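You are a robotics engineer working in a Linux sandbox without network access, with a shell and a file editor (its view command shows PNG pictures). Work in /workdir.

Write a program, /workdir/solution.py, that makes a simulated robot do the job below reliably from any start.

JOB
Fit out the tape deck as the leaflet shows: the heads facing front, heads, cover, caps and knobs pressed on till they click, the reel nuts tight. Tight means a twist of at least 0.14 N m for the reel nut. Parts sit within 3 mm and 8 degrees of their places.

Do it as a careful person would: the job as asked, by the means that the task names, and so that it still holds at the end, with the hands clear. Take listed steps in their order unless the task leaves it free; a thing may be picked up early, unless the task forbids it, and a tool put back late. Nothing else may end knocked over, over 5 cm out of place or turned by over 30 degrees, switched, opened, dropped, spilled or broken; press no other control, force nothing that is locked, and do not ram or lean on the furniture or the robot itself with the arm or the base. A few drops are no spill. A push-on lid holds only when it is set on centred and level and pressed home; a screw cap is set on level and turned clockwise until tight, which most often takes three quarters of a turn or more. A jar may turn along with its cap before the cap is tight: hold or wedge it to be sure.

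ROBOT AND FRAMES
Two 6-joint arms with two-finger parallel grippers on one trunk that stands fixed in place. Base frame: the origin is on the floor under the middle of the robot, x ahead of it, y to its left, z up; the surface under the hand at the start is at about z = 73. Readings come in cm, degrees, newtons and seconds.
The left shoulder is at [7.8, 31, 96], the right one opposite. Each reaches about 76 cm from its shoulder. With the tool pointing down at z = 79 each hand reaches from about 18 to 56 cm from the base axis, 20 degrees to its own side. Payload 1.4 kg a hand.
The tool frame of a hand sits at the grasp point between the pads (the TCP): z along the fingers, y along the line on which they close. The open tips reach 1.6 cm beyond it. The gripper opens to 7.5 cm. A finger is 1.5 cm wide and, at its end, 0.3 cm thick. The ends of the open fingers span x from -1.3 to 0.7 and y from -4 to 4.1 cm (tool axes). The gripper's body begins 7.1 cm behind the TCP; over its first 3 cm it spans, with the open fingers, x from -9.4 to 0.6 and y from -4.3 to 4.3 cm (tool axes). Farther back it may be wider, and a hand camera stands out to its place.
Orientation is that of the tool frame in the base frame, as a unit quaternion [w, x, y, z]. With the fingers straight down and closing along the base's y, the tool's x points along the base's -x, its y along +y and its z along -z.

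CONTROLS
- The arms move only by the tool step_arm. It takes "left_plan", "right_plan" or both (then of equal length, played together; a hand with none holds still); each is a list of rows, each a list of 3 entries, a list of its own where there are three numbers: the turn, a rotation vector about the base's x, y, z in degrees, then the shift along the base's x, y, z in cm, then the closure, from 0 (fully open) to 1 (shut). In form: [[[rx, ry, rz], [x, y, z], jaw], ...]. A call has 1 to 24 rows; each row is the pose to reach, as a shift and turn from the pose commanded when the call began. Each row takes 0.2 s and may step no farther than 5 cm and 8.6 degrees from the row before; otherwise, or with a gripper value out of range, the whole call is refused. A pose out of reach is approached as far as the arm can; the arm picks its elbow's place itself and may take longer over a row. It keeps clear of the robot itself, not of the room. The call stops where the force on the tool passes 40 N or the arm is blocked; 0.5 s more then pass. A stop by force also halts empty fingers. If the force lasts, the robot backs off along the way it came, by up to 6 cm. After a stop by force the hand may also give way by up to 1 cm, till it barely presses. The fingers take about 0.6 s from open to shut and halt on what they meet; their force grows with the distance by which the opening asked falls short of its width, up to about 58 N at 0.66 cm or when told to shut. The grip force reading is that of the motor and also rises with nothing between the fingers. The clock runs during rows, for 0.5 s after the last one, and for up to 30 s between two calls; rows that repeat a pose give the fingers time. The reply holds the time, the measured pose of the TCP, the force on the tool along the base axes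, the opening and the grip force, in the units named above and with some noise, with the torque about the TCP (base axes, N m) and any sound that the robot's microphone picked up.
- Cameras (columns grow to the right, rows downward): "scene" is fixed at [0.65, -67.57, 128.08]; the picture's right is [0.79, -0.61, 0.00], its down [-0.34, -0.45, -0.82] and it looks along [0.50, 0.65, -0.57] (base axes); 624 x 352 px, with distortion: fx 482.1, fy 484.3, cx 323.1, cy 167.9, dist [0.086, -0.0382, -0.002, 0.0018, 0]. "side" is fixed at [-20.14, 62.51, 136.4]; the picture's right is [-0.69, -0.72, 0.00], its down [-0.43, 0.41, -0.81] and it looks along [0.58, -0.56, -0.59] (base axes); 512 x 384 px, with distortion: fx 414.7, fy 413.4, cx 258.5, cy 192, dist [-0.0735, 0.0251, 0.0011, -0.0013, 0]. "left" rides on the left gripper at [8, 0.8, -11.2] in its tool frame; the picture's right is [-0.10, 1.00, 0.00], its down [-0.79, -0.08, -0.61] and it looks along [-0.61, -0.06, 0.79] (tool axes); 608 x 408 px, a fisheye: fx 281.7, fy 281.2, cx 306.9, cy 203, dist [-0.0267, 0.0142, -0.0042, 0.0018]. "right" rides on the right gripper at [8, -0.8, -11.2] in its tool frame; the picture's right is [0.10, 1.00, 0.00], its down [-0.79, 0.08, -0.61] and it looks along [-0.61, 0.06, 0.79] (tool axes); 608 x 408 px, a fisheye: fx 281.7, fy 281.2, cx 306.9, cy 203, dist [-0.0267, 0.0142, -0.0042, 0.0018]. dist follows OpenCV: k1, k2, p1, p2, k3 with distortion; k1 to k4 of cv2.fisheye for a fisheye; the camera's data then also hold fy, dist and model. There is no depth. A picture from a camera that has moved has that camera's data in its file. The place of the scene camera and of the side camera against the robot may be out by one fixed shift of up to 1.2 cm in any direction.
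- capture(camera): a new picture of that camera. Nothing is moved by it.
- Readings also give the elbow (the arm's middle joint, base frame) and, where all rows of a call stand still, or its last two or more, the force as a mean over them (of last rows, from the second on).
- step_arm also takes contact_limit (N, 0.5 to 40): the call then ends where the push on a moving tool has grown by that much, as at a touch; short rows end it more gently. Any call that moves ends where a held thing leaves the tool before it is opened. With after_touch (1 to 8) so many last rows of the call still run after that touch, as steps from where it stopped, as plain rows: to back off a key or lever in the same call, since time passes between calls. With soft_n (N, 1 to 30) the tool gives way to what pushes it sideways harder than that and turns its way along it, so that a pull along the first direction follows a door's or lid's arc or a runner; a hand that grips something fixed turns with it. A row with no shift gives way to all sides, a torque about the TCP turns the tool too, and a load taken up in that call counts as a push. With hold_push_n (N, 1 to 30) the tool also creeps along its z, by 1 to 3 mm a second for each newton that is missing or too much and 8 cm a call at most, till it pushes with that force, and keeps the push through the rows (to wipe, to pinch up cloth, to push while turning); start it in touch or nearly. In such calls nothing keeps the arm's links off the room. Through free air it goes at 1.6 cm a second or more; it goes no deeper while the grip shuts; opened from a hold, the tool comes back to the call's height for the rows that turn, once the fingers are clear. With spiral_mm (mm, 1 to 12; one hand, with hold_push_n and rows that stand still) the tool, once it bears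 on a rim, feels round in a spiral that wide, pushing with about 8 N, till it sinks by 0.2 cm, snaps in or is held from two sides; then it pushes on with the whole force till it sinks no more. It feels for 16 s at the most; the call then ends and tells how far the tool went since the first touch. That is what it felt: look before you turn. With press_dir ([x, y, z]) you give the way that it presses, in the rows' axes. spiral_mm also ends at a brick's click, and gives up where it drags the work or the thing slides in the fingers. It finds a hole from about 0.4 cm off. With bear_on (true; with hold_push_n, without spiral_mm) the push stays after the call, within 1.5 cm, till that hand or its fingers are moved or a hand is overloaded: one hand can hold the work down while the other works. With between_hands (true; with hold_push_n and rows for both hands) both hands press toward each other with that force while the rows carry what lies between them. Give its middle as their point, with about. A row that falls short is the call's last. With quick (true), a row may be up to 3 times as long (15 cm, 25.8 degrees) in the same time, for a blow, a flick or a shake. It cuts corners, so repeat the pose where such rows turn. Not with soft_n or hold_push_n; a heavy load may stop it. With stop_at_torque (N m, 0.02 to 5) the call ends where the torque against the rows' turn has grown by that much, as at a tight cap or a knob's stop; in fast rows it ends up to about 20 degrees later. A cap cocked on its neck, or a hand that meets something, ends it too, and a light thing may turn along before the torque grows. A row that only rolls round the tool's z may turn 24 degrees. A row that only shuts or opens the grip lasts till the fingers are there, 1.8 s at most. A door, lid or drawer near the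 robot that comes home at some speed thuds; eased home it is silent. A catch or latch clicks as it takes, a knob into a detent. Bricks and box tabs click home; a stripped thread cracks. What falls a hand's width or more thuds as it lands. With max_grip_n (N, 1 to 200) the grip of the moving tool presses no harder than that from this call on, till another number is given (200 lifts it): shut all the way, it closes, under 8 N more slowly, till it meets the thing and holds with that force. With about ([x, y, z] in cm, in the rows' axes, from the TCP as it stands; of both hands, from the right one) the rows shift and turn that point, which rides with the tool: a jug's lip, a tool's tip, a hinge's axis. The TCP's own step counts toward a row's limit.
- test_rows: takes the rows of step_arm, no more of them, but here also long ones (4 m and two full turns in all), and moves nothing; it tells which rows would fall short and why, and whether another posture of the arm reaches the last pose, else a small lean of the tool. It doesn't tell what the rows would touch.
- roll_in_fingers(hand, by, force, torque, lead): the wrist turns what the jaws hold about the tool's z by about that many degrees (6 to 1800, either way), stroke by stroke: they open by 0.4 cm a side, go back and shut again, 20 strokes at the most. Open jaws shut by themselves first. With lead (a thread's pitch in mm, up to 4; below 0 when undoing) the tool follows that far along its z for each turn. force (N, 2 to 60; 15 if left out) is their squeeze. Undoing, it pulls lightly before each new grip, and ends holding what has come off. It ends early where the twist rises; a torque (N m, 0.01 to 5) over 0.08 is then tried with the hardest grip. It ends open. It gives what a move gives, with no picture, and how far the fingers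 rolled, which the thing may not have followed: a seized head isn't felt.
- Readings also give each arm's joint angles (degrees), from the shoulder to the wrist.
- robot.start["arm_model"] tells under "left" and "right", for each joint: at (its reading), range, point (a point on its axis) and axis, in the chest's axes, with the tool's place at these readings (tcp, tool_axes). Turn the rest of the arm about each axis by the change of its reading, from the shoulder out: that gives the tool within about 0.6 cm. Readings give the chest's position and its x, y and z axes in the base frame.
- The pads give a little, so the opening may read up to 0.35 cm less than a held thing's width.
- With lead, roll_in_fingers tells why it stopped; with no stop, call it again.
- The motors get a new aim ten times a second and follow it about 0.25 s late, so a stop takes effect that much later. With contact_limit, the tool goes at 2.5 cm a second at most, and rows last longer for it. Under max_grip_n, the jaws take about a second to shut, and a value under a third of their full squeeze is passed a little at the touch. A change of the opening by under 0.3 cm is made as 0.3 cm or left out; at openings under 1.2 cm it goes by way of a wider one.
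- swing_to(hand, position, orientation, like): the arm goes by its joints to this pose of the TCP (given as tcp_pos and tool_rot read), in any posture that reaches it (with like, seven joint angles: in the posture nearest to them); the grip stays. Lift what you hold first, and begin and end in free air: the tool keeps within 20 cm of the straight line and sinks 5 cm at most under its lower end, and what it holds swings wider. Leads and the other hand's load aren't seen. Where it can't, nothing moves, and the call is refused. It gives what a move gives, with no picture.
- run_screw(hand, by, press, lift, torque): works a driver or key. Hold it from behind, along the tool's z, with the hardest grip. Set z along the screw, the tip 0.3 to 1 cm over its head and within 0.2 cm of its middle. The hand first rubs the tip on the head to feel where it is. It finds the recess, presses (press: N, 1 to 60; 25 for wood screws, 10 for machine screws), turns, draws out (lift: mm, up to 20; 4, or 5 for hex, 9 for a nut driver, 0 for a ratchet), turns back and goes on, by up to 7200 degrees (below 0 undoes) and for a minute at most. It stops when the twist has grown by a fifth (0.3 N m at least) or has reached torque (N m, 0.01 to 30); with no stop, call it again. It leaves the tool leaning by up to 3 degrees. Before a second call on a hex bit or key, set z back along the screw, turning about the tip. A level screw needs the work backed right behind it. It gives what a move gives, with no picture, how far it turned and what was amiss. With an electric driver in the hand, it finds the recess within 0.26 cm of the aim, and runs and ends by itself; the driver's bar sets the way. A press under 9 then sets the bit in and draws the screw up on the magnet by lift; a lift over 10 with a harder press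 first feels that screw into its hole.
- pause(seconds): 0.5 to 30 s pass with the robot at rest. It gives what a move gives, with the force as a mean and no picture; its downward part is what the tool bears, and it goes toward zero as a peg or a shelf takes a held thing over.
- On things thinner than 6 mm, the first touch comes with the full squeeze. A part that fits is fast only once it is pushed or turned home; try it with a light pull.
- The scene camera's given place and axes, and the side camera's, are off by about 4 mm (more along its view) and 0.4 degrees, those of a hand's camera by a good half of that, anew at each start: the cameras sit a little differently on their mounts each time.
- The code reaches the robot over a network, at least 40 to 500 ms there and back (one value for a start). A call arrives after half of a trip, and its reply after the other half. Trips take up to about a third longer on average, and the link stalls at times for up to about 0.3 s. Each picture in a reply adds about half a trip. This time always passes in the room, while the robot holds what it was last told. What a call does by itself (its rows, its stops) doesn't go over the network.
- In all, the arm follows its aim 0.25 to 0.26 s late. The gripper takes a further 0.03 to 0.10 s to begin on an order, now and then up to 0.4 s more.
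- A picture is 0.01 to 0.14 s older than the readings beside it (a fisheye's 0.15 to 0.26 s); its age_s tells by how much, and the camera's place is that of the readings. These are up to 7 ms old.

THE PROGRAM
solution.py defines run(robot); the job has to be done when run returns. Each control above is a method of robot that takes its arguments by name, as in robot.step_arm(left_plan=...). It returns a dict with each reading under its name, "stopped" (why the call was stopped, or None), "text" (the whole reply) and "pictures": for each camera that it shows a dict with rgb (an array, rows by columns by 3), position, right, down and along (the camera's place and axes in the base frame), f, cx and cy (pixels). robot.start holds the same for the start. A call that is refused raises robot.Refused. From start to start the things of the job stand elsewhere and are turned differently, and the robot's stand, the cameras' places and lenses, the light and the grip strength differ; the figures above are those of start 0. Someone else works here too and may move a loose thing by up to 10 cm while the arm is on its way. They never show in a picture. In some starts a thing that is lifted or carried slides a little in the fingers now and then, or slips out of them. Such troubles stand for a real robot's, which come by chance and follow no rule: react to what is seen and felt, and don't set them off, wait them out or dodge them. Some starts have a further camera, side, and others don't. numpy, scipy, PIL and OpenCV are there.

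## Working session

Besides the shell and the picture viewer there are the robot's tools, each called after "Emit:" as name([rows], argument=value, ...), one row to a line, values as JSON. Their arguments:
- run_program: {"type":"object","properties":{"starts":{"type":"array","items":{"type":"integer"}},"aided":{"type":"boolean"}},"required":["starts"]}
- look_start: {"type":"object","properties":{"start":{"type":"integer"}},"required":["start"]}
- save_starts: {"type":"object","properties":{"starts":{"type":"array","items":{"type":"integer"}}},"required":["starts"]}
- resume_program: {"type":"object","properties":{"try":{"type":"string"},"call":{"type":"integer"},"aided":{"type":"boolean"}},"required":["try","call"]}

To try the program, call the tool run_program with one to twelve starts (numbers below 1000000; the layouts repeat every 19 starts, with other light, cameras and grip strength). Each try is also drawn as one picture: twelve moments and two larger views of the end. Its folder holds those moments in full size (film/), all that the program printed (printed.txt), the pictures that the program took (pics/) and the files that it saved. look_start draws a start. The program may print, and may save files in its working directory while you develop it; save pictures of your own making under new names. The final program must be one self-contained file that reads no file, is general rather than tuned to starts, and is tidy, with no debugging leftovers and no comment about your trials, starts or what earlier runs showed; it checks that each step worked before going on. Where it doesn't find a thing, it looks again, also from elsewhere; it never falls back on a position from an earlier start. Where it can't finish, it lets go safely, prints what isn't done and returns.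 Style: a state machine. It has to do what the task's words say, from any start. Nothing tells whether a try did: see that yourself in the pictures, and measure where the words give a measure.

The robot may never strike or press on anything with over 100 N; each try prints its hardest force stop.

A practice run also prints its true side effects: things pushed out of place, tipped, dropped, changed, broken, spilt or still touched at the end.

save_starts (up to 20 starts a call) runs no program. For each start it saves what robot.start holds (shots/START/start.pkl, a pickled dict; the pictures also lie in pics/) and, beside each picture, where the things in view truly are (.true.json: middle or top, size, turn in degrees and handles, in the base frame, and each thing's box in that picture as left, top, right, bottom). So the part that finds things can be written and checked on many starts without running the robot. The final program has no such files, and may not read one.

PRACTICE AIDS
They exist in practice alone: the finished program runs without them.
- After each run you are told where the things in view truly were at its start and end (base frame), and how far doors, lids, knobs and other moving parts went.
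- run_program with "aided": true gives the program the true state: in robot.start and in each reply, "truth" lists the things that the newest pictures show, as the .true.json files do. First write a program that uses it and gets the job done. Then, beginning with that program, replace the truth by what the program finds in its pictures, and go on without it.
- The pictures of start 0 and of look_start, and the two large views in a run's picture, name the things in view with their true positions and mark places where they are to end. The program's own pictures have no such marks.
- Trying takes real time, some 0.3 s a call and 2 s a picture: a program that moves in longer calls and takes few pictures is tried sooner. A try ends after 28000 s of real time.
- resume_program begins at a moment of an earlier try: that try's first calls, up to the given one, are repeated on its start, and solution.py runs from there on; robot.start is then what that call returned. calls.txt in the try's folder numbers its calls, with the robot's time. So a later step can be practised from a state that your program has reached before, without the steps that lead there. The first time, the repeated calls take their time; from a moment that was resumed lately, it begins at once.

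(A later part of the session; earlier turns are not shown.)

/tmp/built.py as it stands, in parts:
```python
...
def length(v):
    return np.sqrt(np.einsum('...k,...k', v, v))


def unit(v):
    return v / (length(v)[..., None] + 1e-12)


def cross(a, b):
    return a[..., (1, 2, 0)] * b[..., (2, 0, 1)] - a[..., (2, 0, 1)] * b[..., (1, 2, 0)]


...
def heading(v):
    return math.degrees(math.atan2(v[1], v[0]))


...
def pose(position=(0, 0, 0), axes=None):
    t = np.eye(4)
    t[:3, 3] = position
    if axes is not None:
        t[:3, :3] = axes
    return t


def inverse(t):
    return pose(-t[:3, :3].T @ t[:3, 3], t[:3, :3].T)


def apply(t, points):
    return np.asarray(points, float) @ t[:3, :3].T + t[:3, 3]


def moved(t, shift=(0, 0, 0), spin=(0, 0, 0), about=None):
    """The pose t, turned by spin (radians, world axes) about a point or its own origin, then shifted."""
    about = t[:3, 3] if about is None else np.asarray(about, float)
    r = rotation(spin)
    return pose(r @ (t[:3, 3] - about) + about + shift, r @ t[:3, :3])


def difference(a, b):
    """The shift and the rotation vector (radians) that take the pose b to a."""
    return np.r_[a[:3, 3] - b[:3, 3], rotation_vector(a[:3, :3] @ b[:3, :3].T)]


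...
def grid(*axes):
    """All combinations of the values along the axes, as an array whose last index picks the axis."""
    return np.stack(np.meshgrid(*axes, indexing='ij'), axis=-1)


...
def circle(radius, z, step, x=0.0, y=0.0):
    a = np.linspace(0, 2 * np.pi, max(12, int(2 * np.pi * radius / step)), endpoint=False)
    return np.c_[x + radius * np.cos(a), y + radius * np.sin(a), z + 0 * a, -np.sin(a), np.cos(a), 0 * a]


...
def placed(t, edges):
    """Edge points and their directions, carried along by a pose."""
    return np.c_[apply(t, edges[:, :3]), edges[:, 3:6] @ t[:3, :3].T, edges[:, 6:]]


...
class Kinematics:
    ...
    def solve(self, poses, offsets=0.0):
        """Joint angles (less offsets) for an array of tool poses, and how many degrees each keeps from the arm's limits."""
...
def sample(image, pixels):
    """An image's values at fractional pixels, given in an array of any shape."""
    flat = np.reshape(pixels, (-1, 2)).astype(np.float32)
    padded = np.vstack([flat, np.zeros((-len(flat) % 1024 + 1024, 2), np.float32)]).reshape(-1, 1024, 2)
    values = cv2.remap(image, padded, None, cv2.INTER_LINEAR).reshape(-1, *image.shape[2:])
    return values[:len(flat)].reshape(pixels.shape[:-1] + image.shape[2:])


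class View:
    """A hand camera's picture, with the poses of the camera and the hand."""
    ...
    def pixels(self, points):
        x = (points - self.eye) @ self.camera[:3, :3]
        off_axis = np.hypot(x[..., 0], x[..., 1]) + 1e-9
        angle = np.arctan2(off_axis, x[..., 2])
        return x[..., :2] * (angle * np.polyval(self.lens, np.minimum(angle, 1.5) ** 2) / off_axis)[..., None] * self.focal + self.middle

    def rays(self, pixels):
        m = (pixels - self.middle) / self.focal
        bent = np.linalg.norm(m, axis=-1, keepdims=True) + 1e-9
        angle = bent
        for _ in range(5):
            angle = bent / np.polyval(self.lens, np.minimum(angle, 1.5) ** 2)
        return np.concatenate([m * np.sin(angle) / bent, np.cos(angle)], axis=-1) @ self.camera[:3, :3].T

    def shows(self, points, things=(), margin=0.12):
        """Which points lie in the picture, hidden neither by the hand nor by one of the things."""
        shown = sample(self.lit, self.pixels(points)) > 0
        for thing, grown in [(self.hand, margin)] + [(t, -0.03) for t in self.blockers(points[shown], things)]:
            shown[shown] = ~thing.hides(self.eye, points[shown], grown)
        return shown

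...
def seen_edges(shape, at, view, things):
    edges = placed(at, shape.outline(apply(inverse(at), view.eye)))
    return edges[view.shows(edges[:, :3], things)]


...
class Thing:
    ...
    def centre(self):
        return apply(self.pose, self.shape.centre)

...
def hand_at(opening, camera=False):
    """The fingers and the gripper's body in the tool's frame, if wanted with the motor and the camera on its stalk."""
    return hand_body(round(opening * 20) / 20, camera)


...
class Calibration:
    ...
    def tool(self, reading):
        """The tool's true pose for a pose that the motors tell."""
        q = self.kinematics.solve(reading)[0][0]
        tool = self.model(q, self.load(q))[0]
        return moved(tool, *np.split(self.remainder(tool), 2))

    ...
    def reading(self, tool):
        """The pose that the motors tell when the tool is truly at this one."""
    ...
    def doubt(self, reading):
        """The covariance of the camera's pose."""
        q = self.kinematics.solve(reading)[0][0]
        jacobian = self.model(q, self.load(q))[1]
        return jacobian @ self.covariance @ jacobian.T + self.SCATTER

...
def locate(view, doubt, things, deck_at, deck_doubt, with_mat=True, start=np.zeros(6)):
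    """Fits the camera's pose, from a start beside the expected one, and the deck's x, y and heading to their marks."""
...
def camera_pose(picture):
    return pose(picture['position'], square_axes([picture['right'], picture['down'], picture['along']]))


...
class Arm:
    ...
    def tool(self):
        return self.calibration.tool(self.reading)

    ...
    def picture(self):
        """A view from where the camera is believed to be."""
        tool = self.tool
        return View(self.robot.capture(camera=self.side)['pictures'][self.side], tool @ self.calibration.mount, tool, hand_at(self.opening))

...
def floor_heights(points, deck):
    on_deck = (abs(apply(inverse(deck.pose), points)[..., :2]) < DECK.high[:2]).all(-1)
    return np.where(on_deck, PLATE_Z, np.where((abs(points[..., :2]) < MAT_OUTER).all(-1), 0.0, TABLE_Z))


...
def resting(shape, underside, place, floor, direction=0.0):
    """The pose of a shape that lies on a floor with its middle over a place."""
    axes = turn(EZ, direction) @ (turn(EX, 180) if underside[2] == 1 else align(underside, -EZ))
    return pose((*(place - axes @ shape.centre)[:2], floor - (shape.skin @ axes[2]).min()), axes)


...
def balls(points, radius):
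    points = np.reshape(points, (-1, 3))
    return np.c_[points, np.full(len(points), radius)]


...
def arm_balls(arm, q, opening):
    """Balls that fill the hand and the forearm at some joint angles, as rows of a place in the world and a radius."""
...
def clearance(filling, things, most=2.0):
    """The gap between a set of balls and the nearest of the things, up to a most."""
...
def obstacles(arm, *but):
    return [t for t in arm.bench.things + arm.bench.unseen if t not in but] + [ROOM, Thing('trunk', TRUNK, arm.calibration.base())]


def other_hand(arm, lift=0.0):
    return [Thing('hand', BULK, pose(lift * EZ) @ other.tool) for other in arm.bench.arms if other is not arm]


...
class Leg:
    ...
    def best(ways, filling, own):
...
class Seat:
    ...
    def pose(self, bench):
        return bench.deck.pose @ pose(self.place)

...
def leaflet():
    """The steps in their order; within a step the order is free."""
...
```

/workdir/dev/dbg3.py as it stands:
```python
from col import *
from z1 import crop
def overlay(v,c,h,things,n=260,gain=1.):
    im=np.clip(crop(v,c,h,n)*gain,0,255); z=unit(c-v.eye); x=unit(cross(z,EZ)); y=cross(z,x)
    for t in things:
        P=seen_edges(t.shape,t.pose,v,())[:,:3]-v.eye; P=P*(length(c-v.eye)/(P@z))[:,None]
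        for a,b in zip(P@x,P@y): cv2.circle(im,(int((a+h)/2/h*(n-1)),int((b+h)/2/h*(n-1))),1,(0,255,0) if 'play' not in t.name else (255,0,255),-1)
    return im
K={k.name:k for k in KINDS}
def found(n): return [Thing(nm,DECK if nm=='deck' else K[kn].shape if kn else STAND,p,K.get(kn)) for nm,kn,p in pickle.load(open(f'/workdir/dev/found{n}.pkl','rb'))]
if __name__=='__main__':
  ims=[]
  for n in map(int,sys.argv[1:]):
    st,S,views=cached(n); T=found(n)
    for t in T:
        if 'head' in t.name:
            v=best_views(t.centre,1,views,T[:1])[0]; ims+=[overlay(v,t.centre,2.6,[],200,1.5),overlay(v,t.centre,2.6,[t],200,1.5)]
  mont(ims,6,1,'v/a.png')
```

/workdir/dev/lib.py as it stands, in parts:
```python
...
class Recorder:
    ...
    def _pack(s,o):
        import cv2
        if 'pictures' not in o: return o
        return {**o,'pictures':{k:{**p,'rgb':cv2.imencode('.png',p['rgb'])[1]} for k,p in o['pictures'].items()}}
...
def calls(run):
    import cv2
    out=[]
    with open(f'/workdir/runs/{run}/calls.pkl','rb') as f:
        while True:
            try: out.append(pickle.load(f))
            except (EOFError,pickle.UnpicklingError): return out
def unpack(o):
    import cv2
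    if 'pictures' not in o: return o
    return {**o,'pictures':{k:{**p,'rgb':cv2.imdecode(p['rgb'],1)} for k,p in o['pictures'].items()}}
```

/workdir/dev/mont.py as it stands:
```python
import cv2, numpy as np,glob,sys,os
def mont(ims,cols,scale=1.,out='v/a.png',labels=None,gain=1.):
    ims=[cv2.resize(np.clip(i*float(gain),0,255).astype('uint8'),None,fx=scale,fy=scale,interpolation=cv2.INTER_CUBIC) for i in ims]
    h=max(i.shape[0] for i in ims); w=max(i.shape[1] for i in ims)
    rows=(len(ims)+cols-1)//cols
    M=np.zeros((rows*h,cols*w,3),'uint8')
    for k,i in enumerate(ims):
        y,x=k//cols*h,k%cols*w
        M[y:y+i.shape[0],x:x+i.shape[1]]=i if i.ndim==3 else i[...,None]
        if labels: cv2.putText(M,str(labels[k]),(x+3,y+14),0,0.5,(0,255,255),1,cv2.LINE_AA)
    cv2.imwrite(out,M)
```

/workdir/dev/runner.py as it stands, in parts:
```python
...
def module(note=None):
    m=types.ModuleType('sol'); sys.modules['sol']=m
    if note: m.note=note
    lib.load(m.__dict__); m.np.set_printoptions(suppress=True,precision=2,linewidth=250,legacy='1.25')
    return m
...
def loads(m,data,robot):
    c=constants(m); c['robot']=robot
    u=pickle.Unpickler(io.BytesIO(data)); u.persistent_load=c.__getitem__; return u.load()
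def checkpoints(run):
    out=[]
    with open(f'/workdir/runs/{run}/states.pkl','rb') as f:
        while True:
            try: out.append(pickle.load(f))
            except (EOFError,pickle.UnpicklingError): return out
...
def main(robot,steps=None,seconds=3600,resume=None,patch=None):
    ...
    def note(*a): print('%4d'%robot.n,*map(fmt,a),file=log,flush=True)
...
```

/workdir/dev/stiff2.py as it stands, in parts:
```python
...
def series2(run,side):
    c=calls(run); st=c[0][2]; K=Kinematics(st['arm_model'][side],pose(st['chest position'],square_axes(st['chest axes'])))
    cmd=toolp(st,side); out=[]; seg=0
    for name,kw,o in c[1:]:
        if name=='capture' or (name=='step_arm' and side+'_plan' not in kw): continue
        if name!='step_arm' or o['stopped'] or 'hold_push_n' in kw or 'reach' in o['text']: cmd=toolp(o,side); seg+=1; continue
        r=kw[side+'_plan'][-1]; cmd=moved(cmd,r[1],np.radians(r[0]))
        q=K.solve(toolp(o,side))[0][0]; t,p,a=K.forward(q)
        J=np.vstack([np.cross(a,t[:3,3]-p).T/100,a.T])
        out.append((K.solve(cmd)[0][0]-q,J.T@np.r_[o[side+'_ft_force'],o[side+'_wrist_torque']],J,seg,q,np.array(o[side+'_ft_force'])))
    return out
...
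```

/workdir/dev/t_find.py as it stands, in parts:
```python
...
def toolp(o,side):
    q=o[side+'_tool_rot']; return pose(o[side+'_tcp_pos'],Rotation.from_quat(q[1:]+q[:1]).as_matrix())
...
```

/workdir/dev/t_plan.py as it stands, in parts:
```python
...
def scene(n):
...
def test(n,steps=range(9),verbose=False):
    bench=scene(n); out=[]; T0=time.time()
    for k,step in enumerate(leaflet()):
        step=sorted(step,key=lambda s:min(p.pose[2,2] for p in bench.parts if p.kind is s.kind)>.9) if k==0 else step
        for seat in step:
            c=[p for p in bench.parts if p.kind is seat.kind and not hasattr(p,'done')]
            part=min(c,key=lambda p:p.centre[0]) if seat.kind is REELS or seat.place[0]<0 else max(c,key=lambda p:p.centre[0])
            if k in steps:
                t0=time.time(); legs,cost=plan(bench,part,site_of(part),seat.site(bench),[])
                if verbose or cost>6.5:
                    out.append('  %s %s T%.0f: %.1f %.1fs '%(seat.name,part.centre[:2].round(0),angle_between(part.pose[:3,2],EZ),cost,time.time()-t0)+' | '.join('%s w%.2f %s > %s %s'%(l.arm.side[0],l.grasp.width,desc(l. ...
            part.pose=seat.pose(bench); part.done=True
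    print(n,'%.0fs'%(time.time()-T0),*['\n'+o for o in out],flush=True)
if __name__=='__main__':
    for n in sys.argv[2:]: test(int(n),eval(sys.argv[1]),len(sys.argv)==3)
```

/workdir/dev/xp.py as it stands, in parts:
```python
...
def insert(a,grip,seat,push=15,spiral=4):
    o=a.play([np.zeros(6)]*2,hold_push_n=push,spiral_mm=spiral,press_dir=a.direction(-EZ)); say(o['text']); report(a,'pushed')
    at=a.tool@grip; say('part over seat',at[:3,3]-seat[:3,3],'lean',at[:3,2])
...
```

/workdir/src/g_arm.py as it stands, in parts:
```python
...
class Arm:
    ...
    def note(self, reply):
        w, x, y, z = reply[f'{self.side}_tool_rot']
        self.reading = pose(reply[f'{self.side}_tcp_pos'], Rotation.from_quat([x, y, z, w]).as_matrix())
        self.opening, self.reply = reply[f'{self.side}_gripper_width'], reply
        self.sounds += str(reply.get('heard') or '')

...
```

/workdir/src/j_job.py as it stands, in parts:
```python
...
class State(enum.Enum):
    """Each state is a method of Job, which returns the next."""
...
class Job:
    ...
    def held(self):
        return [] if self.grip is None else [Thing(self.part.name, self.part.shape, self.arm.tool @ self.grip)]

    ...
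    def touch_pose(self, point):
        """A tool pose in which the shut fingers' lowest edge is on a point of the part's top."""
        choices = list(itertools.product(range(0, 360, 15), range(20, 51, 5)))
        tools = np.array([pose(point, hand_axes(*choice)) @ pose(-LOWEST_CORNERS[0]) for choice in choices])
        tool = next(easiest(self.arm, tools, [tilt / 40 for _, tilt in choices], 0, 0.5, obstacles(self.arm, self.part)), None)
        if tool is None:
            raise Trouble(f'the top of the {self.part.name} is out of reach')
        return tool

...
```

```bash
cd /workdir; cat > dev/fake.py <<'EOF'
"""crude offline stand-in for the robot, to catch logic errors: python dev/fake.py layout ['steps lambda']"""
import sys,os; os.environ['OMP_NUM_THREADS']=os.environ['OPENBLAS_NUM_THREADS']='1'
import t_plan as TP
from t_plan import *
cv2.setNumThreads(1)
TI=np.linalg.inv(TINTS); MATC=np.log(np.array([62,62,70.])+10)@TINTS.T
def rgb_of(t): return np.exp((np.asarray(t)+MATC)@TI.T)-10
def hit_shape(th,eye,D):
    b=inverse(th.pose); e=apply(b,eye); d=D@b[:3,:3].T+1e-9; best=np.full(len(d),np.inf); N=np.zeros((len(d),3)); sh=th.shape
    if isinstance(sh,Shape):
        for r,z0,z1,x,y in sh.drums:
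            o=e-(x,y,0); a=d[:,0]**2+d[:,1]**2; bb=d[:,0]*o[0]+d[:,1]*o[1]; disc=bb*bb-a*(o[0]**2+o[1]**2-r*r); k=np.nonzero(disc>0)[0]
            s=np.sqrt(disc[k]); t0,t1=(-bb[k]-s)/a[k],(-bb[k]+s)/a[k]; u,v=(z0-e[2])/d[k,2],(z1-e[2])/d[k,2]; u,v=np.minimum(u,v),np.maximum(u,v)
            t=np.maximum(t0,u); ok=(t<np.minimum(t1,v))&(t>0)&(t<best[k]); k,t,side=k[ok],t[ok],(t0>u)[ok]; best[k]=t
            N[k]=np.where(side[:,None],(o+d[k]*t[:,None])*(1,1,0)/r,-np.sign(d[k,2:])*EZ)
        solids=sh.solids[len(sh.drums):]
    else: solids=sh.solids
    for so in solids:
        c=so.corners.mean(0)-e; r=length(so.corners-e-c).max(); k=np.nonzero(c@c-(d@c)**2<r*r)[0]
        sl=so.normals@d[k].T; cr=-(so.normals@e+so.offsets)[:,None]/sl; en=np.where(sl<0,cr,-1); t=en.max(0); ok=(t<np.where(sl>0,cr,1e9).min(0))&(t>0)&(t<best[k])
        best[k[ok]]=t[ok]; N[k[ok]]=so.normals[en.argmax(0)[ok]]
    return best,N@b[:3,:3],e+d*np.where(np.isfinite(best),best,0)[:,None]
class Fake:
    class Refused(Exception): pass
    def __init__(s,n,log):
        s.b=scene(n); s.log=log; s.st=s.b.arms[0].robot.start; s.t=0; s.A={a.side:a for a in s.b.arms}; s.rng=np.random.default_rng(n); s.heard=None; s.dirs={}; s.last_warn=None
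        s.b.parts=[p for p in s.b.parts if p.kind is not HOLDERS or True]
        for kind in HEADS:
            if not any(p.kind is kind for p in s.b.parts): s.b.parts.append(Thing(kind.name,HEAD,resting(HEAD,EX,np.array([-20.,-8,0]),0),kind))
        s.full=min([p for p in s.b.parts if p.kind is REELS],key=lambda p:p.centre[0])
        for a in s.b.arms: a.note(s.st); a.cmd=a.reading; a.held=None
        s.start={**s.st,'pictures':{k:s.pic(k) for k in s.A}}; s.seats=[x for st in leaflet() for x in st]; s.on={}
    def pic(s,side):
        a=s.A[side]; p=dict(s.st['pictures'][side]); cam=a.tool@a.calibration.mount
        if side not in s.dirs:
            v=View(p,np.eye(4),np.eye(4),None); s.dirs[side]=v.rays(grid(np.arange(408.),np.arange(608.))[...,::-1].reshape(-1,2))
        D=s.dirs[side]@cam[:3,:3].T; e=cam[:3,3]; down=np.minimum(D[:,2],-1e-3)
        T=(TABLE_Z-e[2])/down; C=np.tile(rgb_of(FLOOR_TINTS[TABLE_Z]),(len(D),1)); P=e+D*T[:,None]; C[(P[:,1]<TABLE_Y[0])|(abs(P[:,0])>51)|(P[:,1]>40)]*=.6
        t=-e[2]/down; P=e+D*t[:,None]; m=(abs(P[:,:2])<MAT_OUTER).all(1); T[m]=t[m]; C[m]=(150,115,80); m=(abs(P[:,:2])<MAT_INNER).all(1)
        g=np.minimum(abs((P[m,0]+2.464)%4.928-2.464),abs((P[m,1]+2.406)%4.812-2.406)); C[m]=rgb_of((0,0,0))*(1+.5*np.exp(-(g/.06)**2))[:,None]
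        for th in s.b.things+[Thing('hand',hand_at(x.opening,x is not a),x.tool) for x in s.b.arms]:
            c=th.centre-e; k=np.nonzero(c@c-(D@c).clip(0)**2<th.shape.radius**2)[0]
            if not len(k): continue
            t,N,L=hit_shape(th,e,D[k]); ok=t<T[k]; k,N,L=k[ok],N[ok],L[ok]; T[k]=t[ok]
            if not len(k): continue
            shade=(.8+.25*N[:,2]+.15*N[:,0])[:,None]
            if th.name=='hand': col=np.array([25,25,25.])*(1+.6*N@a.tool[:3,1])[:,None]
            elif th.shape is DECK:
                x,y,z=L.T; col=np.tile((70,40,30.),(len(k),1)); top=(z>-.06)&(abs(x)<PLATE[0])&(abs(y)<PLATE[1]); col[top]=rgb_of(FLOOR_TINTS[PLATE_Z]); col[top&(y<-3)]*=.8; col[z>0]=(105,100,95)
                for p_ in SPINDLES: col[(z<0)&(abs(np.hypot(x-p_[0],y-p_[1])-6.58)<.06)]*=.4
                for (sx,sy),ink in zip(SLOTS,((20,20,20),(160,30,30),(20,130,60))):
                    col[(z<0)&(abs(x-sx)<1.51)&(y>-8.41)&(y<-7.38)]=ink; col[(z>.7)&(abs(x-sx)<.63)&(abs(y-sy)<.23)]=15
            elif th.kind is None: col=rgb_of(WOOD[0])
            else:
                sp=th.kind.spots; col=rgb_of(sp[np.argmin((sp[:,:3]**2).sum(1)-2*L@sp[:,:3].T,1),3:6])
                r=np.hypot(L[:,0],L[:,1])
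                if th.kind in(REELS,REEL_TABLES,NUTS,SLEEVES,PINCH_ROLLERS,GUIDE_ROLLERS): col[r<(.42 if th.kind in(REELS,REEL_TABLES,NUTS) else .32)]=15
                if th.kind is REELS: col[r<2.16]*=1.3; col[(abs(r-4.2)<.8)&(np.sin(3*np.arctan2(L[:,1],L[:,0]))>.7)]=rgb_of(TAPE[0]) if th is s.full else 30
            C[k]=col*shade
        im=cv2.GaussianBlur(C.reshape(408,608,3).astype('f4'),(0,0),.7)+s.rng.normal(0,1.5,(408,608,1)); p['rgb']=im.clip(0,255).astype('u1')
        c=a.reading@inverse(TP.toolp(s.st,side))@camera_pose(p); p.update(position=c[:3,3],right=c[:3,0],down=c[:3,1],along=c[:3,2]); return p
    def reply(s,stopped=None,text='',pictures={}):
        o=dict(stopped=stopped,text=text,time=s.t,pictures=pictures)
        if s.heard: o['heard'],s.heard=s.heard,None
        for k,a in s.A.items():
            q=Rotation.from_matrix(a.reading[:3,:3]).as_quat(); o.update({k+'_tcp_pos':list(a.reading[:3,3]),k+'_tool_rot':[q[3],*q[:3]],k+'_gripper_width':a.opening,k+'_ft_force':[0,0,0.],k+'_wrist_torque':[0,0,0.]})
        return o
    def capture(s,camera): s.t+=.5; return s.reply(pictures={camera:s.pic(camera)})
    def seat_of(s,p,reach):
        for x in s.seats:
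            if x.kind is p.kind and x not in [v for k,v in s.on.items() if k is not p]:
                o=apply(inverse(x.pose(s.b))@p.pose,p.shape.low[2]*EZ)-p.shape.low[2]*EZ
                if length(o[:2])<reach and o[2]<x.entry+.3: return x,o
        return None,None
    def contact(s,a):
        """how far the hand is held above its command"""
        if a.held:
            p=a.held[0]; x,o=s.seat_of(p,1.)
            if x:
                if o[2]>x.entry: s.on.pop(p,None)
                elif length(o[:2])<(.3 if p.shape is HEAD else .13): s.on[p]=x
                floor=x.entry if p not in s.on else getattr(p,'thread',THREAD_START) if p.kind is NUTS else .2*(x.clicks and not getattr(p,'snapped',0))
                if p in s.on and x.clicks and floor-o[2]>.7 and not getattr(p,'snapped',0): p.snapped=1; s.heard='snap'; floor=0
                return floor-o[2]
            sk=apply(p.pose,p.shape.skin); return (floor_heights(sk,s.b.deck)-sk[:,2]).max()
        if a.opening<.5:
            tip=apply(a.tool,LOWEST_CORNERS[0])
            for p,x in s.on.items():
                d=tip-p.pose[:3,3]
                if length(d[:2])<p.shape.high[0] and d[2]<p.shape.high[2]:
                    if p.kind is NUTS: s.turn_nut(p,(heading(d)-getattr(p,'ang',heading(d))+180)%360-180); p.ang=heading(d)
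                    return p.shape.high[2]-d[2]
        return 0
    def turn_nut(s,p,deg):
        p.thread=getattr(p,'thread',THREAD_START)+deg/360*PITCH; tight=p.thread<0; p.thread=max(0,p.thread); p.pose=pose(p.thread*EZ)@s.on[p].pose(s.b); return tight
    def step_arm(s,left_plan=None,right_plan=None,stop_at_torque=None,max_grip_n=None):
        a,plan_=(s.A['left'],left_plan) if left_plan else (s.A['right'],right_plan); c0=a.cmd; prev=np.zeros(6); s.t+=.8; text=''
        if len(plan_)>24: raise s.Refused('rows')
        R=np.array([r[0]+r[1] for r in plan_]); dR=np.diff(np.vstack([np.zeros(6),R]),axis=0)
        if length(dR[:,:3]).max()>8.6 or length(dR[:,3:]).max()>5: raise s.Refused('step too long')
        for rot,sh,jaw in plan_:
            s.t+=.2; want=moved(c0,sh,np.radians(rot)); q,room=a.calibration.kinematics.solve(want)
            if room[0]<-.3 and np.degrees(np.minimum(q[0]-a.calibration.kinematics.limits[:,0],a.calibration.kinematics.limits[:,1]-q[0])).min()<-.3 or room[0]<-9: s.log('FAKE out of reach',a.side,np.degrees(q[0])); text='out of reach'; continue
            before=a.tool; a.cmd=a.reading=want
            if a.held and a.held[0].kind is NUTS and a.held[0] in s.on and hasattr(a.held[0],'thread'):
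                if s.turn_nut(a.held[0],np.degrees(difference(a.tool,before)[5])) and stop_at_torque: return s.reply('torque')
            else:
                if a.held: a.held[0].pose=a.tool@a.held[1]
                up=max(0,s.contact(a)); a.reading=a.calibration.reading(pose(up*EZ)@a.tool) if up else want
                if a.held: a.held[0].pose=a.tool@a.held[1]
            w=(1-jaw)*7.5
            if a.held and w>a.opening+.2:
                p=a.held[0]; a.held=None
                if p in s.on: p.pose=pose(EZ*(getattr(p,'thread',THREAD_START) if p.kind is NUTS else 0))@s.on[p].pose(s.b)
                s.log('FAKE released',p.name,p in s.on)
            if not a.held:
                for p in s.b.parts if w<a.opening-.2 else []:
                    t=inverse(a.tool)@p.pose; sk=apply(t,p.shape.skin); k=(abs(sk[:,0]+.3)<1.3)&(sk[:,2]<1.6)&(sk[:,2]>-2)
                    if p.kind not in(None,HOLDERS) and k.any() and abs(sk[k,1]).max()<a.opening/2+.1:
                        k|=p.kind is not REELS; y0,y1=sk[k,1].min(),sk[k,1].max()
                        if y1-y0>w:
                            g=moved(t,-EY*(y0+y1)/2); a.held=p,g; w=y1-y0-.1; s.log('FAKE gripped',p.name,(y0+y1)/2)
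                            if p.kind is NUTS and p in s.on: p.thread=getattr(p,'thread',THREAD_START)
                a.opening=w
            F=arm_balls(a,a.calibration.kinematics.solve(a.reading)[0][0],a.opening); mine=a.held and a.held[0]
            for th in obstacles(a,mine)+other_hand(a):
                g=clearance(F,[th],.1)
                if mine and th.name!='stand' and not s.seat_of(mine,1.)[0] and th.name!='holder': g=min(g,clearance(balls(apply(mine.pose,mine.shape.skin),0),[th],.1)+.1)
                if g<-.12 and s.last_warn!=(th.name,round(g,1)): s.log('FAKE TOUCH',a.side,th.name,g); s.last_warn=th.name,round(g,1)
        return s.reply(text=text)
if __name__=='__main__':
    import runner
    n=int(sys.argv[1]); os.makedirs(f'/workdir/runs/fake{n}',exist_ok=True); os.chdir(f'/workdir/runs/fake{n}')
    f=Fake(n,lambda *a:sys.modules['sol'].note(*a))
    runner.main(f,eval('lambda s:'+sys.argv[2]) if len(sys.argv)>2 else None,1500); print('robot time',f.t)
EOF
time timeout 250 python dev/fake.py 1; cat runs/fake1/log.txt | cut -c1-220 | head -70
```

```text
Not done: cap of the pinch roller, cap of the left guide roller, cap of the right guide roller, head cover, knob 1, knob 2, knob 3, left reel table, right reel table, full reel, empty reel, left reel nut, right reel nut. The last trouble: no way was found to take the cap.
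real 196 cpu 196 calls 378
robot time 430.39999999999634
   0 == ORIENT None t 0.00
   5    look left True [118 120] [311 311] [.00 .01 -.02]
   9    look right True [117 152] [249 249] [.03 .00 .00]
   9 == FIND None t 10.80
  10    swing right 1 True None [.00 .00 -.00]
  11    look right True [82 94] [212 215] [-.20 1.5 .28]
  12    swing right 1 True None [-.00 .00 -.00]
  13    look right True [111 190] [209 209] [-.02 .18 .02]
  14    swing right 1 True None [-.00 .00 .00]
  15    look right True [139 165] [136 137] [.03 .00 .01]
  16    swing right 1 True None [.00 .00 .00]
  17    look right True [148 189] [49 49] [.01 .00 .01]
  18    swing right 1 True None [.00 .00 -.00]
  19    look right True [67 129] [265 268] [.01 -.02 .02]
  20    swing right 1 True None [-.00 .00 -.00]
  21    swing left 1 True None [.00 .00 -.00]
  22    look left True [179 248] [182 191] [-.04 .06 -.00]
  23    swing left 1 True None [-.00 -.00 .00]
  24    look left True [135 135] [262 263] [.12 -.16 -.05]
  25    swing left 1 True None [.00 -.00 .00]
  26    look left True [111 111] [201 206] [-.03 .01 .01]
  27    swing left 1 True None [.00 -.00 -.00]
  28    look left True [89 129] [53 53] [.01 .02 -.02]
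  29    swing left 1 True None [.00 .00 .00]
  30    look left True [70 121] [185 189] [.00 .01 .00]
  30    found ((reel (-35.50 8.00 3.80) 1.46 0) (reel (35.50 8.00 3.80) 1.43 0) (cover (40.00 -8.20 1.60) 1.65 0) (reel table (31.40 -4.70 0.80) 1.59 0) (reel table (-26.80 10.20 0.80) 1.57 0) (reel nut (-22.80 2.50 0.80
  30    tape (([-35.5 8.0 3.8] 0.17) ([35.5 8.0 3.8] 0.01))
  30 == CHOOSE None t 37.90
  30 == PLAN erase head t 37.90
  30 plan erase head 2.90 ((left 1.96 h90 t10 c0.0 [-22. -11.] h90 t10 c0.2 ))
  30 == PICK erase head t 37.90
  31    swing left 1 True None [.00 -.00 .00]
  32    look left True [142 142] [246 251] [.00 -.04 -.02]
  32    track [-.01 -.00 .00] [.00 .00 -.15] 1.23
  34    down [.00 -.00 .00] [.00 .00 .00] None
  35 FAKE gripped erase head -0.00
  35    shut 1.89 1.96 [.00 -.00 .00]
  36    grip [-.03 .00 -.00] -0.05 [.48]
  37 == ENTER erase head t 45.40
  38    swing left 3 True None [.00 -.00 .00]
  39    look left True [128 146] [307 311] [.01 .00 -.01]
  39    grip [.00 .00 -.00] 0.07 [.47]
  40    start [-.28 .28 1.1]
  41    swept [.55 -.55 .30] [.00 .00 .00]
  42    righted [-.22 -.39 .22] [-.93 .52 .01] [.00 .00 .00] 
  43    pressed [-.38 -.70 .02] [-1.7 .93 .02] [.00 .00 .00] snap
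  43 == PRESS erase head t 54.90
  44 == RELEASE erase head t 55.90
  45 FAKE released erase head True
  46 == CHECK erase head t 58.10
  47    look left True [148 153] [296 299] [.01 .00 -.00]
  47    height [-.00 .00 .05] [.01 .17 -.00] 1.26
  47 == CHOOSE erase head t 58.10
  47 == PLAN record head t 58.10
  47 plan record head 3.20 ((left 1.96 h89 t10 c0.0 [-28. -11.] h90 t10 c0.5 ))
  47 == PICK record head t 58.10
  48    swing left 3 True None [-.00 -.00 .00]
  49    look left True [141 141] [220 231] [-.00 -.01 -.00]
  49    track [-.01 .02 .00] [.00 .00 -.01] 1.28
  51    down [.00 .00 .00] [.00 .00 .00] None
  52 FAKE gripped record head 0.01
  52    shut 1.87 1.96 [.00 .00 .00]
  53    grip [-.01 .00 -.00] -0.04 [.57]
  54 == ENTER record head t 66.80
  55    swing left 3 True None [-.00 .00 .00]
  56    look left True [117 135] [291 297] [.01 -.00 -.00]
  56    grip [.00 -.00 -.00] -0.01 [.53]
  57    start [-.28 .28 1.0]
  58    swept [.55 -.55 .30] [.00 .00 .00]
  59    righted [-.25 -.38 .22] [-.91 .61 .01] [.00 .00 .00] 
real	3m17.389s
user	3m15.284s
sys	0m1.561s
```

```bash
cd /workdir; grep -v -e " look " -e " swing " runs/fake1/log.txt | cut -c1-260 | sed -n '/PLAN capstan/,$p' | head -120; grep " found" runs/fake1/log.txt | head -1
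```

```text
  81 == PLAN capstan sleeve t 101.90
  81 plan capstan sleeve 2.50 ((right 1.32 h120 t10 c0.0 [ 23. -15.] h135 t10 c0.0 ))
  81 == PICK capstan sleeve t 101.90
  84    track [.01 -.00 -.01] [.00 .00 .00] 1.35
  86    down [-.00 .00 -.00] [.00 .00 .00] None
  87 FAKE gripped capstan sleeve -0.00
  87    shut 1.21 1.32 [-.00 .00 -.00]
  88    grip [-.03 .00 -.00] -0.02 [.53]
  89 == ENTER capstan sleeve t 113.00
  91    grip [-.00 -.00 .00] -0.01 [.55]
  93    hover [.00 .00 2.2] [.00 .00 .00]
  94    peck [.00 .00 1.0] 1.80 [.00 .00 .00] 
  94 == PRESS capstan sleeve t 118.90
  95    lowered [.00 .00 .01] [.00 .00 .00] 
  95 == RELEASE capstan sleeve t 119.90
  96 FAKE released capstan sleeve True
  97 == CHECK capstan sleeve t 122.10
  98    height [-.00 -.01 .02] [-.41 .07 -.00] 1.40
  98 == CHOOSE capstan sleeve t 122.10
  98 == PLAN pinch roller t 122.10
  98 plan pinch roller 2.80 ((right 2.98 h120 t10 c0.1 [23. -4.] h105 t10 c0.0 ))
  98 == PICK pinch roller t 122.10
 100    track [-.00 -.01 .01] [.00 .00 .00] 1.40
 102    down [.00 .00 -.00] [.00 .00 .00] None
 103 FAKE gripped pinch roller -0.00
 103    shut 2.88 2.98 [.00 .00 -.00]
 104    grip [-.01 -.00 -.00] -0.06 [.59]
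 105 == ENTER pinch roller t 130.00
 107    grip [.00 .00 -.00] -0.00 [.60]
 109    hover [.00 .00 3.2] [.00 .00 -.00]
 110    peck [-.00 .00 2.0] 2.80 [.00 .00 .00] 
 110 == PRESS pinch roller t 135.70
 111    lowered [-.00 .00 .02] [.00 .00 .00] 
 111 == RELEASE pinch roller t 136.90
 112 FAKE released pinch roller True
 113 == CHECK pinch roller t 139.10
 114    height [.00 .00 .04] [-.03 .02 -.00] 1.34
 114 == CHOOSE pinch roller t 139.10
 114 == PLAN left guide roller t 139.10
 114 plan guide roller 2.80 ((left 2.34 h120 t10 c0.1 [-38. -18.] h75 t10 c0.0 ))
 114 == PICK left guide roller t 139.10
 117    track [-.01 .00 -.01] [.00 .00 .00] 1.47
 119    down [-.00 .00 -.00] [.00 .00 .00] None
 120 FAKE gripped guide roller 0.01
 120    shut 2.24 2.34 [-.00 .00 -.00]
 121    grip [-.01 .00 -.00] -0.04 [.67]
 122 == ENTER left guide roller t 149.60
 124    grip [.01 -.00 .00] 0.14 [.61]
 126    hover [.00 .00 3.2] [.00 .00 .00]
 127    peck [-.00 .00 2.0] 2.80 [.00 .00 .00] 
 127 == PRESS left guide roller t 156.10
 128    lowered [-.00 .00 .01] [.00 .00 .00] 
 128 == RELEASE left guide roller t 157.30
 129 FAKE released guide roller True
 130 == CHECK left guide roller t 159.50
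 131    height [-.00 -.01 .03] [-.39 .21 -.00] 1.22
 131 == CHOOSE left guide roller t 159.50
 131 == PLAN right guide roller t 159.50
 131 plan guide roller 2.90 ((right 2.34 h60 t10 c0.2 [ 45. -12.] h120 t10 c0.0 ))
 131 == PICK right guide roller t 159.50
 134    track [.01 .01 -.01] [.00 .00 .00] 1.48
 136    down [.00 .00 -.00] [.00 .00 .00] None
 137 FAKE gripped guide roller 0.01
 137    shut 2.24 2.34 [.00 .00 -.00]
 138    grip [-.00 .01 -.00] 0.01 [.72]
 139 == ENTER right guide roller t 169.40
 141    grip [.01 .00 -.00] 0.10 [.58]
 143    hover [.00 .00 3.2] [.00 -.00 .00]
 144    peck [.00 .00 2.7] 2.80 [.00 .00 .00] 
 147    grip [.00 .00 -.01] 0.07 [.55]
 149    hover [.00 .00 3.2] [.00 -.00 -.00]
 150    peck [.00 .00 2.7] 2.80 [.00 .00 .00] 
 153    grip [.01 -.00 -.01] 0.09 [.55]
 155    hover [.00 -.00 3.2] [.00 -.00 -.00]
 156    peck [.00 .00 2.7] 2.80 [.00 .00 .00] 
 159    grip [.00 -.00 -.00] 0.04 [.55]
 161    hover [.00 .00 3.2] [.00 -.00 -.00]
 162    peck [.00 .00 2.7] 2.80 [.00 .00 .00] 
 165    grip [.00 -.00 -.01] -0.01 [.55]
 167    hover [-.10 -.03 3.2] [.00 -.00 .00]
 168    peck [-.10 -.03 2.7] 2.80 [.00 .00 .00] 
 171    grip [.00 -.00 -.00] 0.03 [.55]
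 173    hover [.10 -.03 3.2] [.00 -.00 -.00]
 174    peck [.10 -.03 2.7] 2.80 [.00 .00 .00] 
 177    grip [.00 -.00 -.00] 0.05 [.55]
 179    hover [-.05 .09 3.2] [.00 -.00 .00]
 180    peck [-.05 .09 2.0] 2.80 [.00 .00 .00] 
 180 == PRESS right guide roller t 207.50
 181    lowered [.00 .00 -.05] [.00 .00 .00] 
 181 == RELEASE right guide roller t 208.70
 182 FAKE released guide roller True
 183 == CHECK right guide roller t 210.90
 184    height [.00 -.00 .02] [-.11 -.24 .00] 0.99
 184 == CHOOSE right guide roller t 210.90
 184 == PLAN cap of the pinch roller t 210.90
 184 plan cap 2.80 ((right 1.56 h92 t10 c0.0 [ 22. -11.] h135 t10 c0.1 ))
 184 == PICK cap of the pinch roller t 210.90
 186    track [-.01 -.00 -.01] [.00 .00 .00] 1.31
 188    down [-.00 .00 -.00] [.00 .00 .00] None
 189 FAKE gripped cap 0.00
 189    shut 1.46 1.56 [-.00 .00 -.00]
 190    grip [-.01 .00 -.00] 0.01 [.47]
 191 == ENTER cap of the pinch roller t 218.80
 193    grip [-.00 .00 -.00] 0.02 [.40]
 195    hover [.01 .00 1.5] [.01 -.02 -.00]
 196    peck [.01 .00 1.1] 1.15 [.00 .00 .00] 
 199    grip [-.00 .00 .00] -0.04 [.42]
 201    hover [.01 .00 1.6] [.01 -.02 -.00]
 202    peck [.01 .00 1.1] 1.15 [.00 .00 .00] 
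 205    grip [-.00 -.00 -.00] 0.02 [.42]
 207    hover [.01 .00 1.5] [.01 -.02 -.00]
 208    peck [.01 .00 1.1] 1.15 [.00 .00 .00] 
 211    grip [-.00 .00 .00] -0.09 [.42]
 213    hover [.01 .00 1.6] [.01 -.02 -.00]
 214    peck [.01 .00 1.1] 1.15 [.00 .00 .00] 
 217    grip [-.00 -.00 -.00] 0.01 [.42]
 219    hover [-.09 -.03 1.6] [.01 -.02 -.00]
 220    peck [-.09 -.03 1.1] 1.15 [.00 .00 .00] 
 223    grip [-.00 .00 -.00] 0.02 [.42]
 225    hover [.11 -.03 1.5] [.01 -.02 -.00]
  30    found ((reel (-35.50 8.00 3.80) 1.46 0) (reel (35.50 8.00 3.80) 1.43 0) (cover (40.00 -8.20 1.60) 1.65 0) (reel table (31.40 -4.70 0.80) 1.59 0) (reel table (-26.80 10.20 0.80) 1.57 0) (reel nut (-22.80 2.50 0.80) 1.69 0) (reel nut (22.80 2.50 0.80) 1.67 0) (cap (-27.40 -5.80 0.80) 1.52 0) (cap (28.00 -10.70 0.80) 1.51 0) (cap (22.20 -10.60 0.80) 1.51 0) (pinch roller (23.10 -3.70 0.80) 1.60 0) (knob (-39.60 -10.70 0.80) 1.64 0) (knob (-39.60 -4.50 0.80) 1.63 0) (knob (-32.20 -6.30 0.80) 1.47 0) (play head (-33.80 -10.90 1.70) 1.08 0) (record head (-28.00 -10.90 1.70) 1.27 0) (erase head (-22.20 -10.90 1.70) 1.14 0) (capstan sleeve (22.70 -14.80 1.10) 1.44 0) (guide roller (45.40 -12.20 -0.10) 1.52 0) (guide roller (-38.30 -17.70 -0.10) 1.43 0))
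```

```bash
cd /workdir; sed -n '/ENTER right guide/,+16p' runs/fake1/log.txt | cut -c1-200; grep -n -e TROUBLE -e FAKE runs/fake1/log.txt | grep -v -e gripped -e released | head; cat > dev/f1.py <<'EOF'
import sys; sys.path.insert(0,'/workdir/dev')
from fake import *
import runner
f=Fake(1,print); m=runner.module()
for n,name,data in runner.checkpoints('fake1'):
    if name=='ENTER':
        job,_=runner.loads(m,data,None); a=job.arm; t=f.A[a.side]; t.reading=a.reading
        print(n,job.seat.name,a.side,'deck',difference(job.bench.deck.pose,f.b.deck.pose)*(1,1,1,57,57,57),'mount',difference(a.calibration.mount,t.calibration.mount)*(1,1,1,57,57,57),'tool',difference(a.tool,t.tool)*(1,1,1,57,57,57))
EOF
python dev/f1.py
```

```text
 139 == ENTER right guide roller t 169.40
 140    swing right 3 True None [.01 -.01 .00]
 141    look right True [181 181] [144 250] [-.08 .00 -.11]
 141    grip [.01 .00 -.00] 0.10 [.58]
 143    hover [.00 .00 3.2] [.00 -.00 .00]
 144    peck [.00 .00 2.7] 2.80 [.00 .00 .00] 
 145    look right False [171 181] [35 237] [-.02 -.02 -.09]
 147    look right False [167 180] [41 241] [-.04 -.01 -.09]
 147    grip [.00 .00 -.01] 0.07 [.55]
 149    hover [.00 .00 3.2] [.00 -.00 -.00]
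 150    peck [.00 .00 2.7] 2.80 [.00 .00 .00] 
 151    look right False [168 181] [40 238] [-.03 -.02 -.08]
 153    look right False [166 180] [41 241] [-.04 -.01 -.09]
 153    grip [.01 -.00 -.01] 0.09 [.55]
 155    hover [.00 -.00 3.2] [.00 -.00 -.00]
 156    peck [.00 .00 2.7] 2.80 [.00 .00 .00] 
 157    look right False [170 181] [37 238] [-.02 -.01 -.08]
295: 252 !! TROUBLE Trouble('the cap would not go into its place')
366: 329 !! TROUBLE Trouble('the cap would not go into its place')
385: 342 !! TROUBLE Trouble('no way was found to take the cap')
396: 347 !! TROUBLE Trouble('no way was found to take the cap')
407: 352 !! TROUBLE Trouble('no way was found to take the cap')
418: 357 !! TROUBLE Trouble('no way was found to take the cap')
429: 362 !! TROUBLE Trouble('no way was found to take the cap')
440: 367 !! TROUBLE Trouble('no way was found to take the cap')
451: 372 !! TROUBLE Trouble('no way was found to take the cap')
462: 377 !! TROUBLE Trouble('no way was found to take the cap')
37 erase head left deck [-0.02 -0.02  0.    0.    0.    0.02] mount [-0.05 -0.    0.08  0.01  0.01 -0.01] tool [-0.01 -0.07  0.09  0.04 -0.05 -0.01]
54 record head left deck [-0.02 -0.02  0.    0.    0.    0.01] mount [-0.05 -0.    0.08  0.01  0.01 -0.01] tool [-0.01 -0.07  0.09  0.04 -0.05 -0.01]
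71 play head left deck [-0.02 -0.02  0.    0.    0.    0.  ] mount [-0.05 -0.    0.08  0.01  0.01 -0.01] tool [-0.01 -0.07  0.09  0.05 -0.04 -0.01]
89 capstan sleeve right deck [-0.01 -0.02  0.    0.    0.    0.  ] mount [-0.01  0.   -0.05 -0.01  0.03  0.02] tool [ 0.01 -0.   -0.05  0.1   0.09  0.04]
105 pinch roller right deck [ 0.02  0.    0.    0.    0.   -0.01] mount [-0.01  0.   -0.05 -0.01  0.03  0.02] tool [ 0.   -0.   -0.03  0.07  0.08 -0.01]
122 left guide roller left deck [-0.   -0.01  0.    0.    0.   -0.02] mount [-0.05 -0.    0.08  0.01  0.01 -0.01] tool [ 0.01 -0.07  0.08  0.04 -0.06 -0.02]
139 right guide roller right deck [-0.03 -0.04  0.    0.    0.    0.  ] mount [-0.01  0.   -0.05 -0.01  0.03  0.02] tool [ 0.   -0.   -0.06  0.09 -0.03  0.01]
191 cap of the pinch roller right deck [ 0.37 -0.37  0.    0.    0.    0.05] mount [-0.01  0.   -0.05 -0.01  0.03  0.02] tool [-0.02 -0.   -0.06  0.09 -0.04  0.03]
268 cap of the pinch roller left deck [ 0.37 -0.37  0.    0.    0.    0.05] mount [-0.05 -0.    0.08  0.01  0.01 -0.01] tool [-0.06 -0.02  0.07  0.03  0.07  0.02]
```

```bash
cd /workdir; cat > dev/dv.py <<'EOF'
"""helpers to look into a recorded run"""
import sys; sys.path.insert(0,'/workdir/dev')
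import runner,lib,cv2,numpy as np
from mont import mont
m=runner.module(lambda *a:print(*map(runner.fmt,a))); globals().update({k:v for k,v in vars(m).items() if not k.startswith('__')})
class Replay:
    class Refused(Exception): pass
    def __init__(s,run,n): s.c=lib.calls(run); s.n=n; s.start=lib.unpack(s.c[0][2])
    def __getattr__(s,name):
        def call(**kw):
            s.n+=1; assert s.c[s.n][0]==name,(s.n,name,s.c[s.n][0]); return lib.unpack(s.c[s.n][2])
        return call
def job_at(run,n):
    """the job at the last checkpoint at or before call n, with a replaying robot"""
    k,name,data=[c for c in runner.checkpoints(run) if c[0]<=n][-1]; r=Replay(run,k); job,_=runner.loads(m,data,r); job.state=m.State[name]; return job
def view_at(run,n,job=None):
    """job, arm and the (model-placed) view of capture n"""
    job=job or job_at(run,n-1); r=job.robot; o=r.c[n][2]; side=r.c[n][1]['camera']
    for a in job.bench.arms:
        last=[c[2] for c in r.c[:n] if f'{a.side}_plan' in c[1]]
        if last: a.note(last[-1])
    arm=[a for a in job.bench.arms if a.side==side][0]; r.n=n-1
    return job,arm,arm.picture()
def img(v): return v.colour[...,::-1].clip(0,255).astype('u1').copy()
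def dots(im,px,col,k=2):
    for x,y in px:
        if np.isfinite(x) and abs(x)<2000 and abs(y)<2000: cv2.circle(im,(int(round((x+.5)*k-.5)),int(round((y+.5)*k-.5))),1,col,-1)
def big(v,k=2,gain=1.): return cv2.resize((img(v)*float(gain)).clip(0,255).astype('u1'),None,fx=k,fy=k,interpolation=cv2.INTER_CUBIC)
def crop(v,c,h,n=260,things=(),gain=1.):
    z=unit(c-v.eye); x=unit(cross(z,EZ)); y=cross(z,x); g=np.linspace(-h,h,n)
    im=(sample(v.colour,v.pixels(c+g[None,:,None]*x+g[:,None,None]*y))[...,::-1]*gain).clip(0,255).astype('u1').copy()
    for t in things:
        P=seen_edges(t.shape,t.pose,v,())[:,:3]-v.eye; P=P*(length(c-v.eye)/(P@z))[:,None]
        for a,b in zip(P@x,P@y): cv2.circle(im,(int((a+h)/2/h*(n-1)),int((b+h)/2/h*(n-1))),1,(0,255,0),-1)
    return im
EOF
cat > dev/f2.py <<'EOF'
from dv import *
job,arm,v=view_at('fake1',141); b=job.bench
f=locate(v,arm.calibration.doubt(arm.reading),b.things+job.held(),b.deck.pose,b.deck_doubt); print(f.on_mat,f.on_deck,difference(f.deck,b.deck.pose),np.sqrt(np.diag(b.deck_doubt)))
im=big(v); M=placed(b.deck.pose,DECK_MARKS); dots(im,v.pixels(M[v.shows(M[:,:3],b.things),:3]),(0,255,0)); cv2.imwrite('/workdir/v/a.png',im[::-1,::-1])
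EOF
python dev/f2.py
```

```text
[181 181] [ 45 250] [-0.   -0.01  0.    0.    0.    0.  ] [0.03 0.03 0.  ]
```

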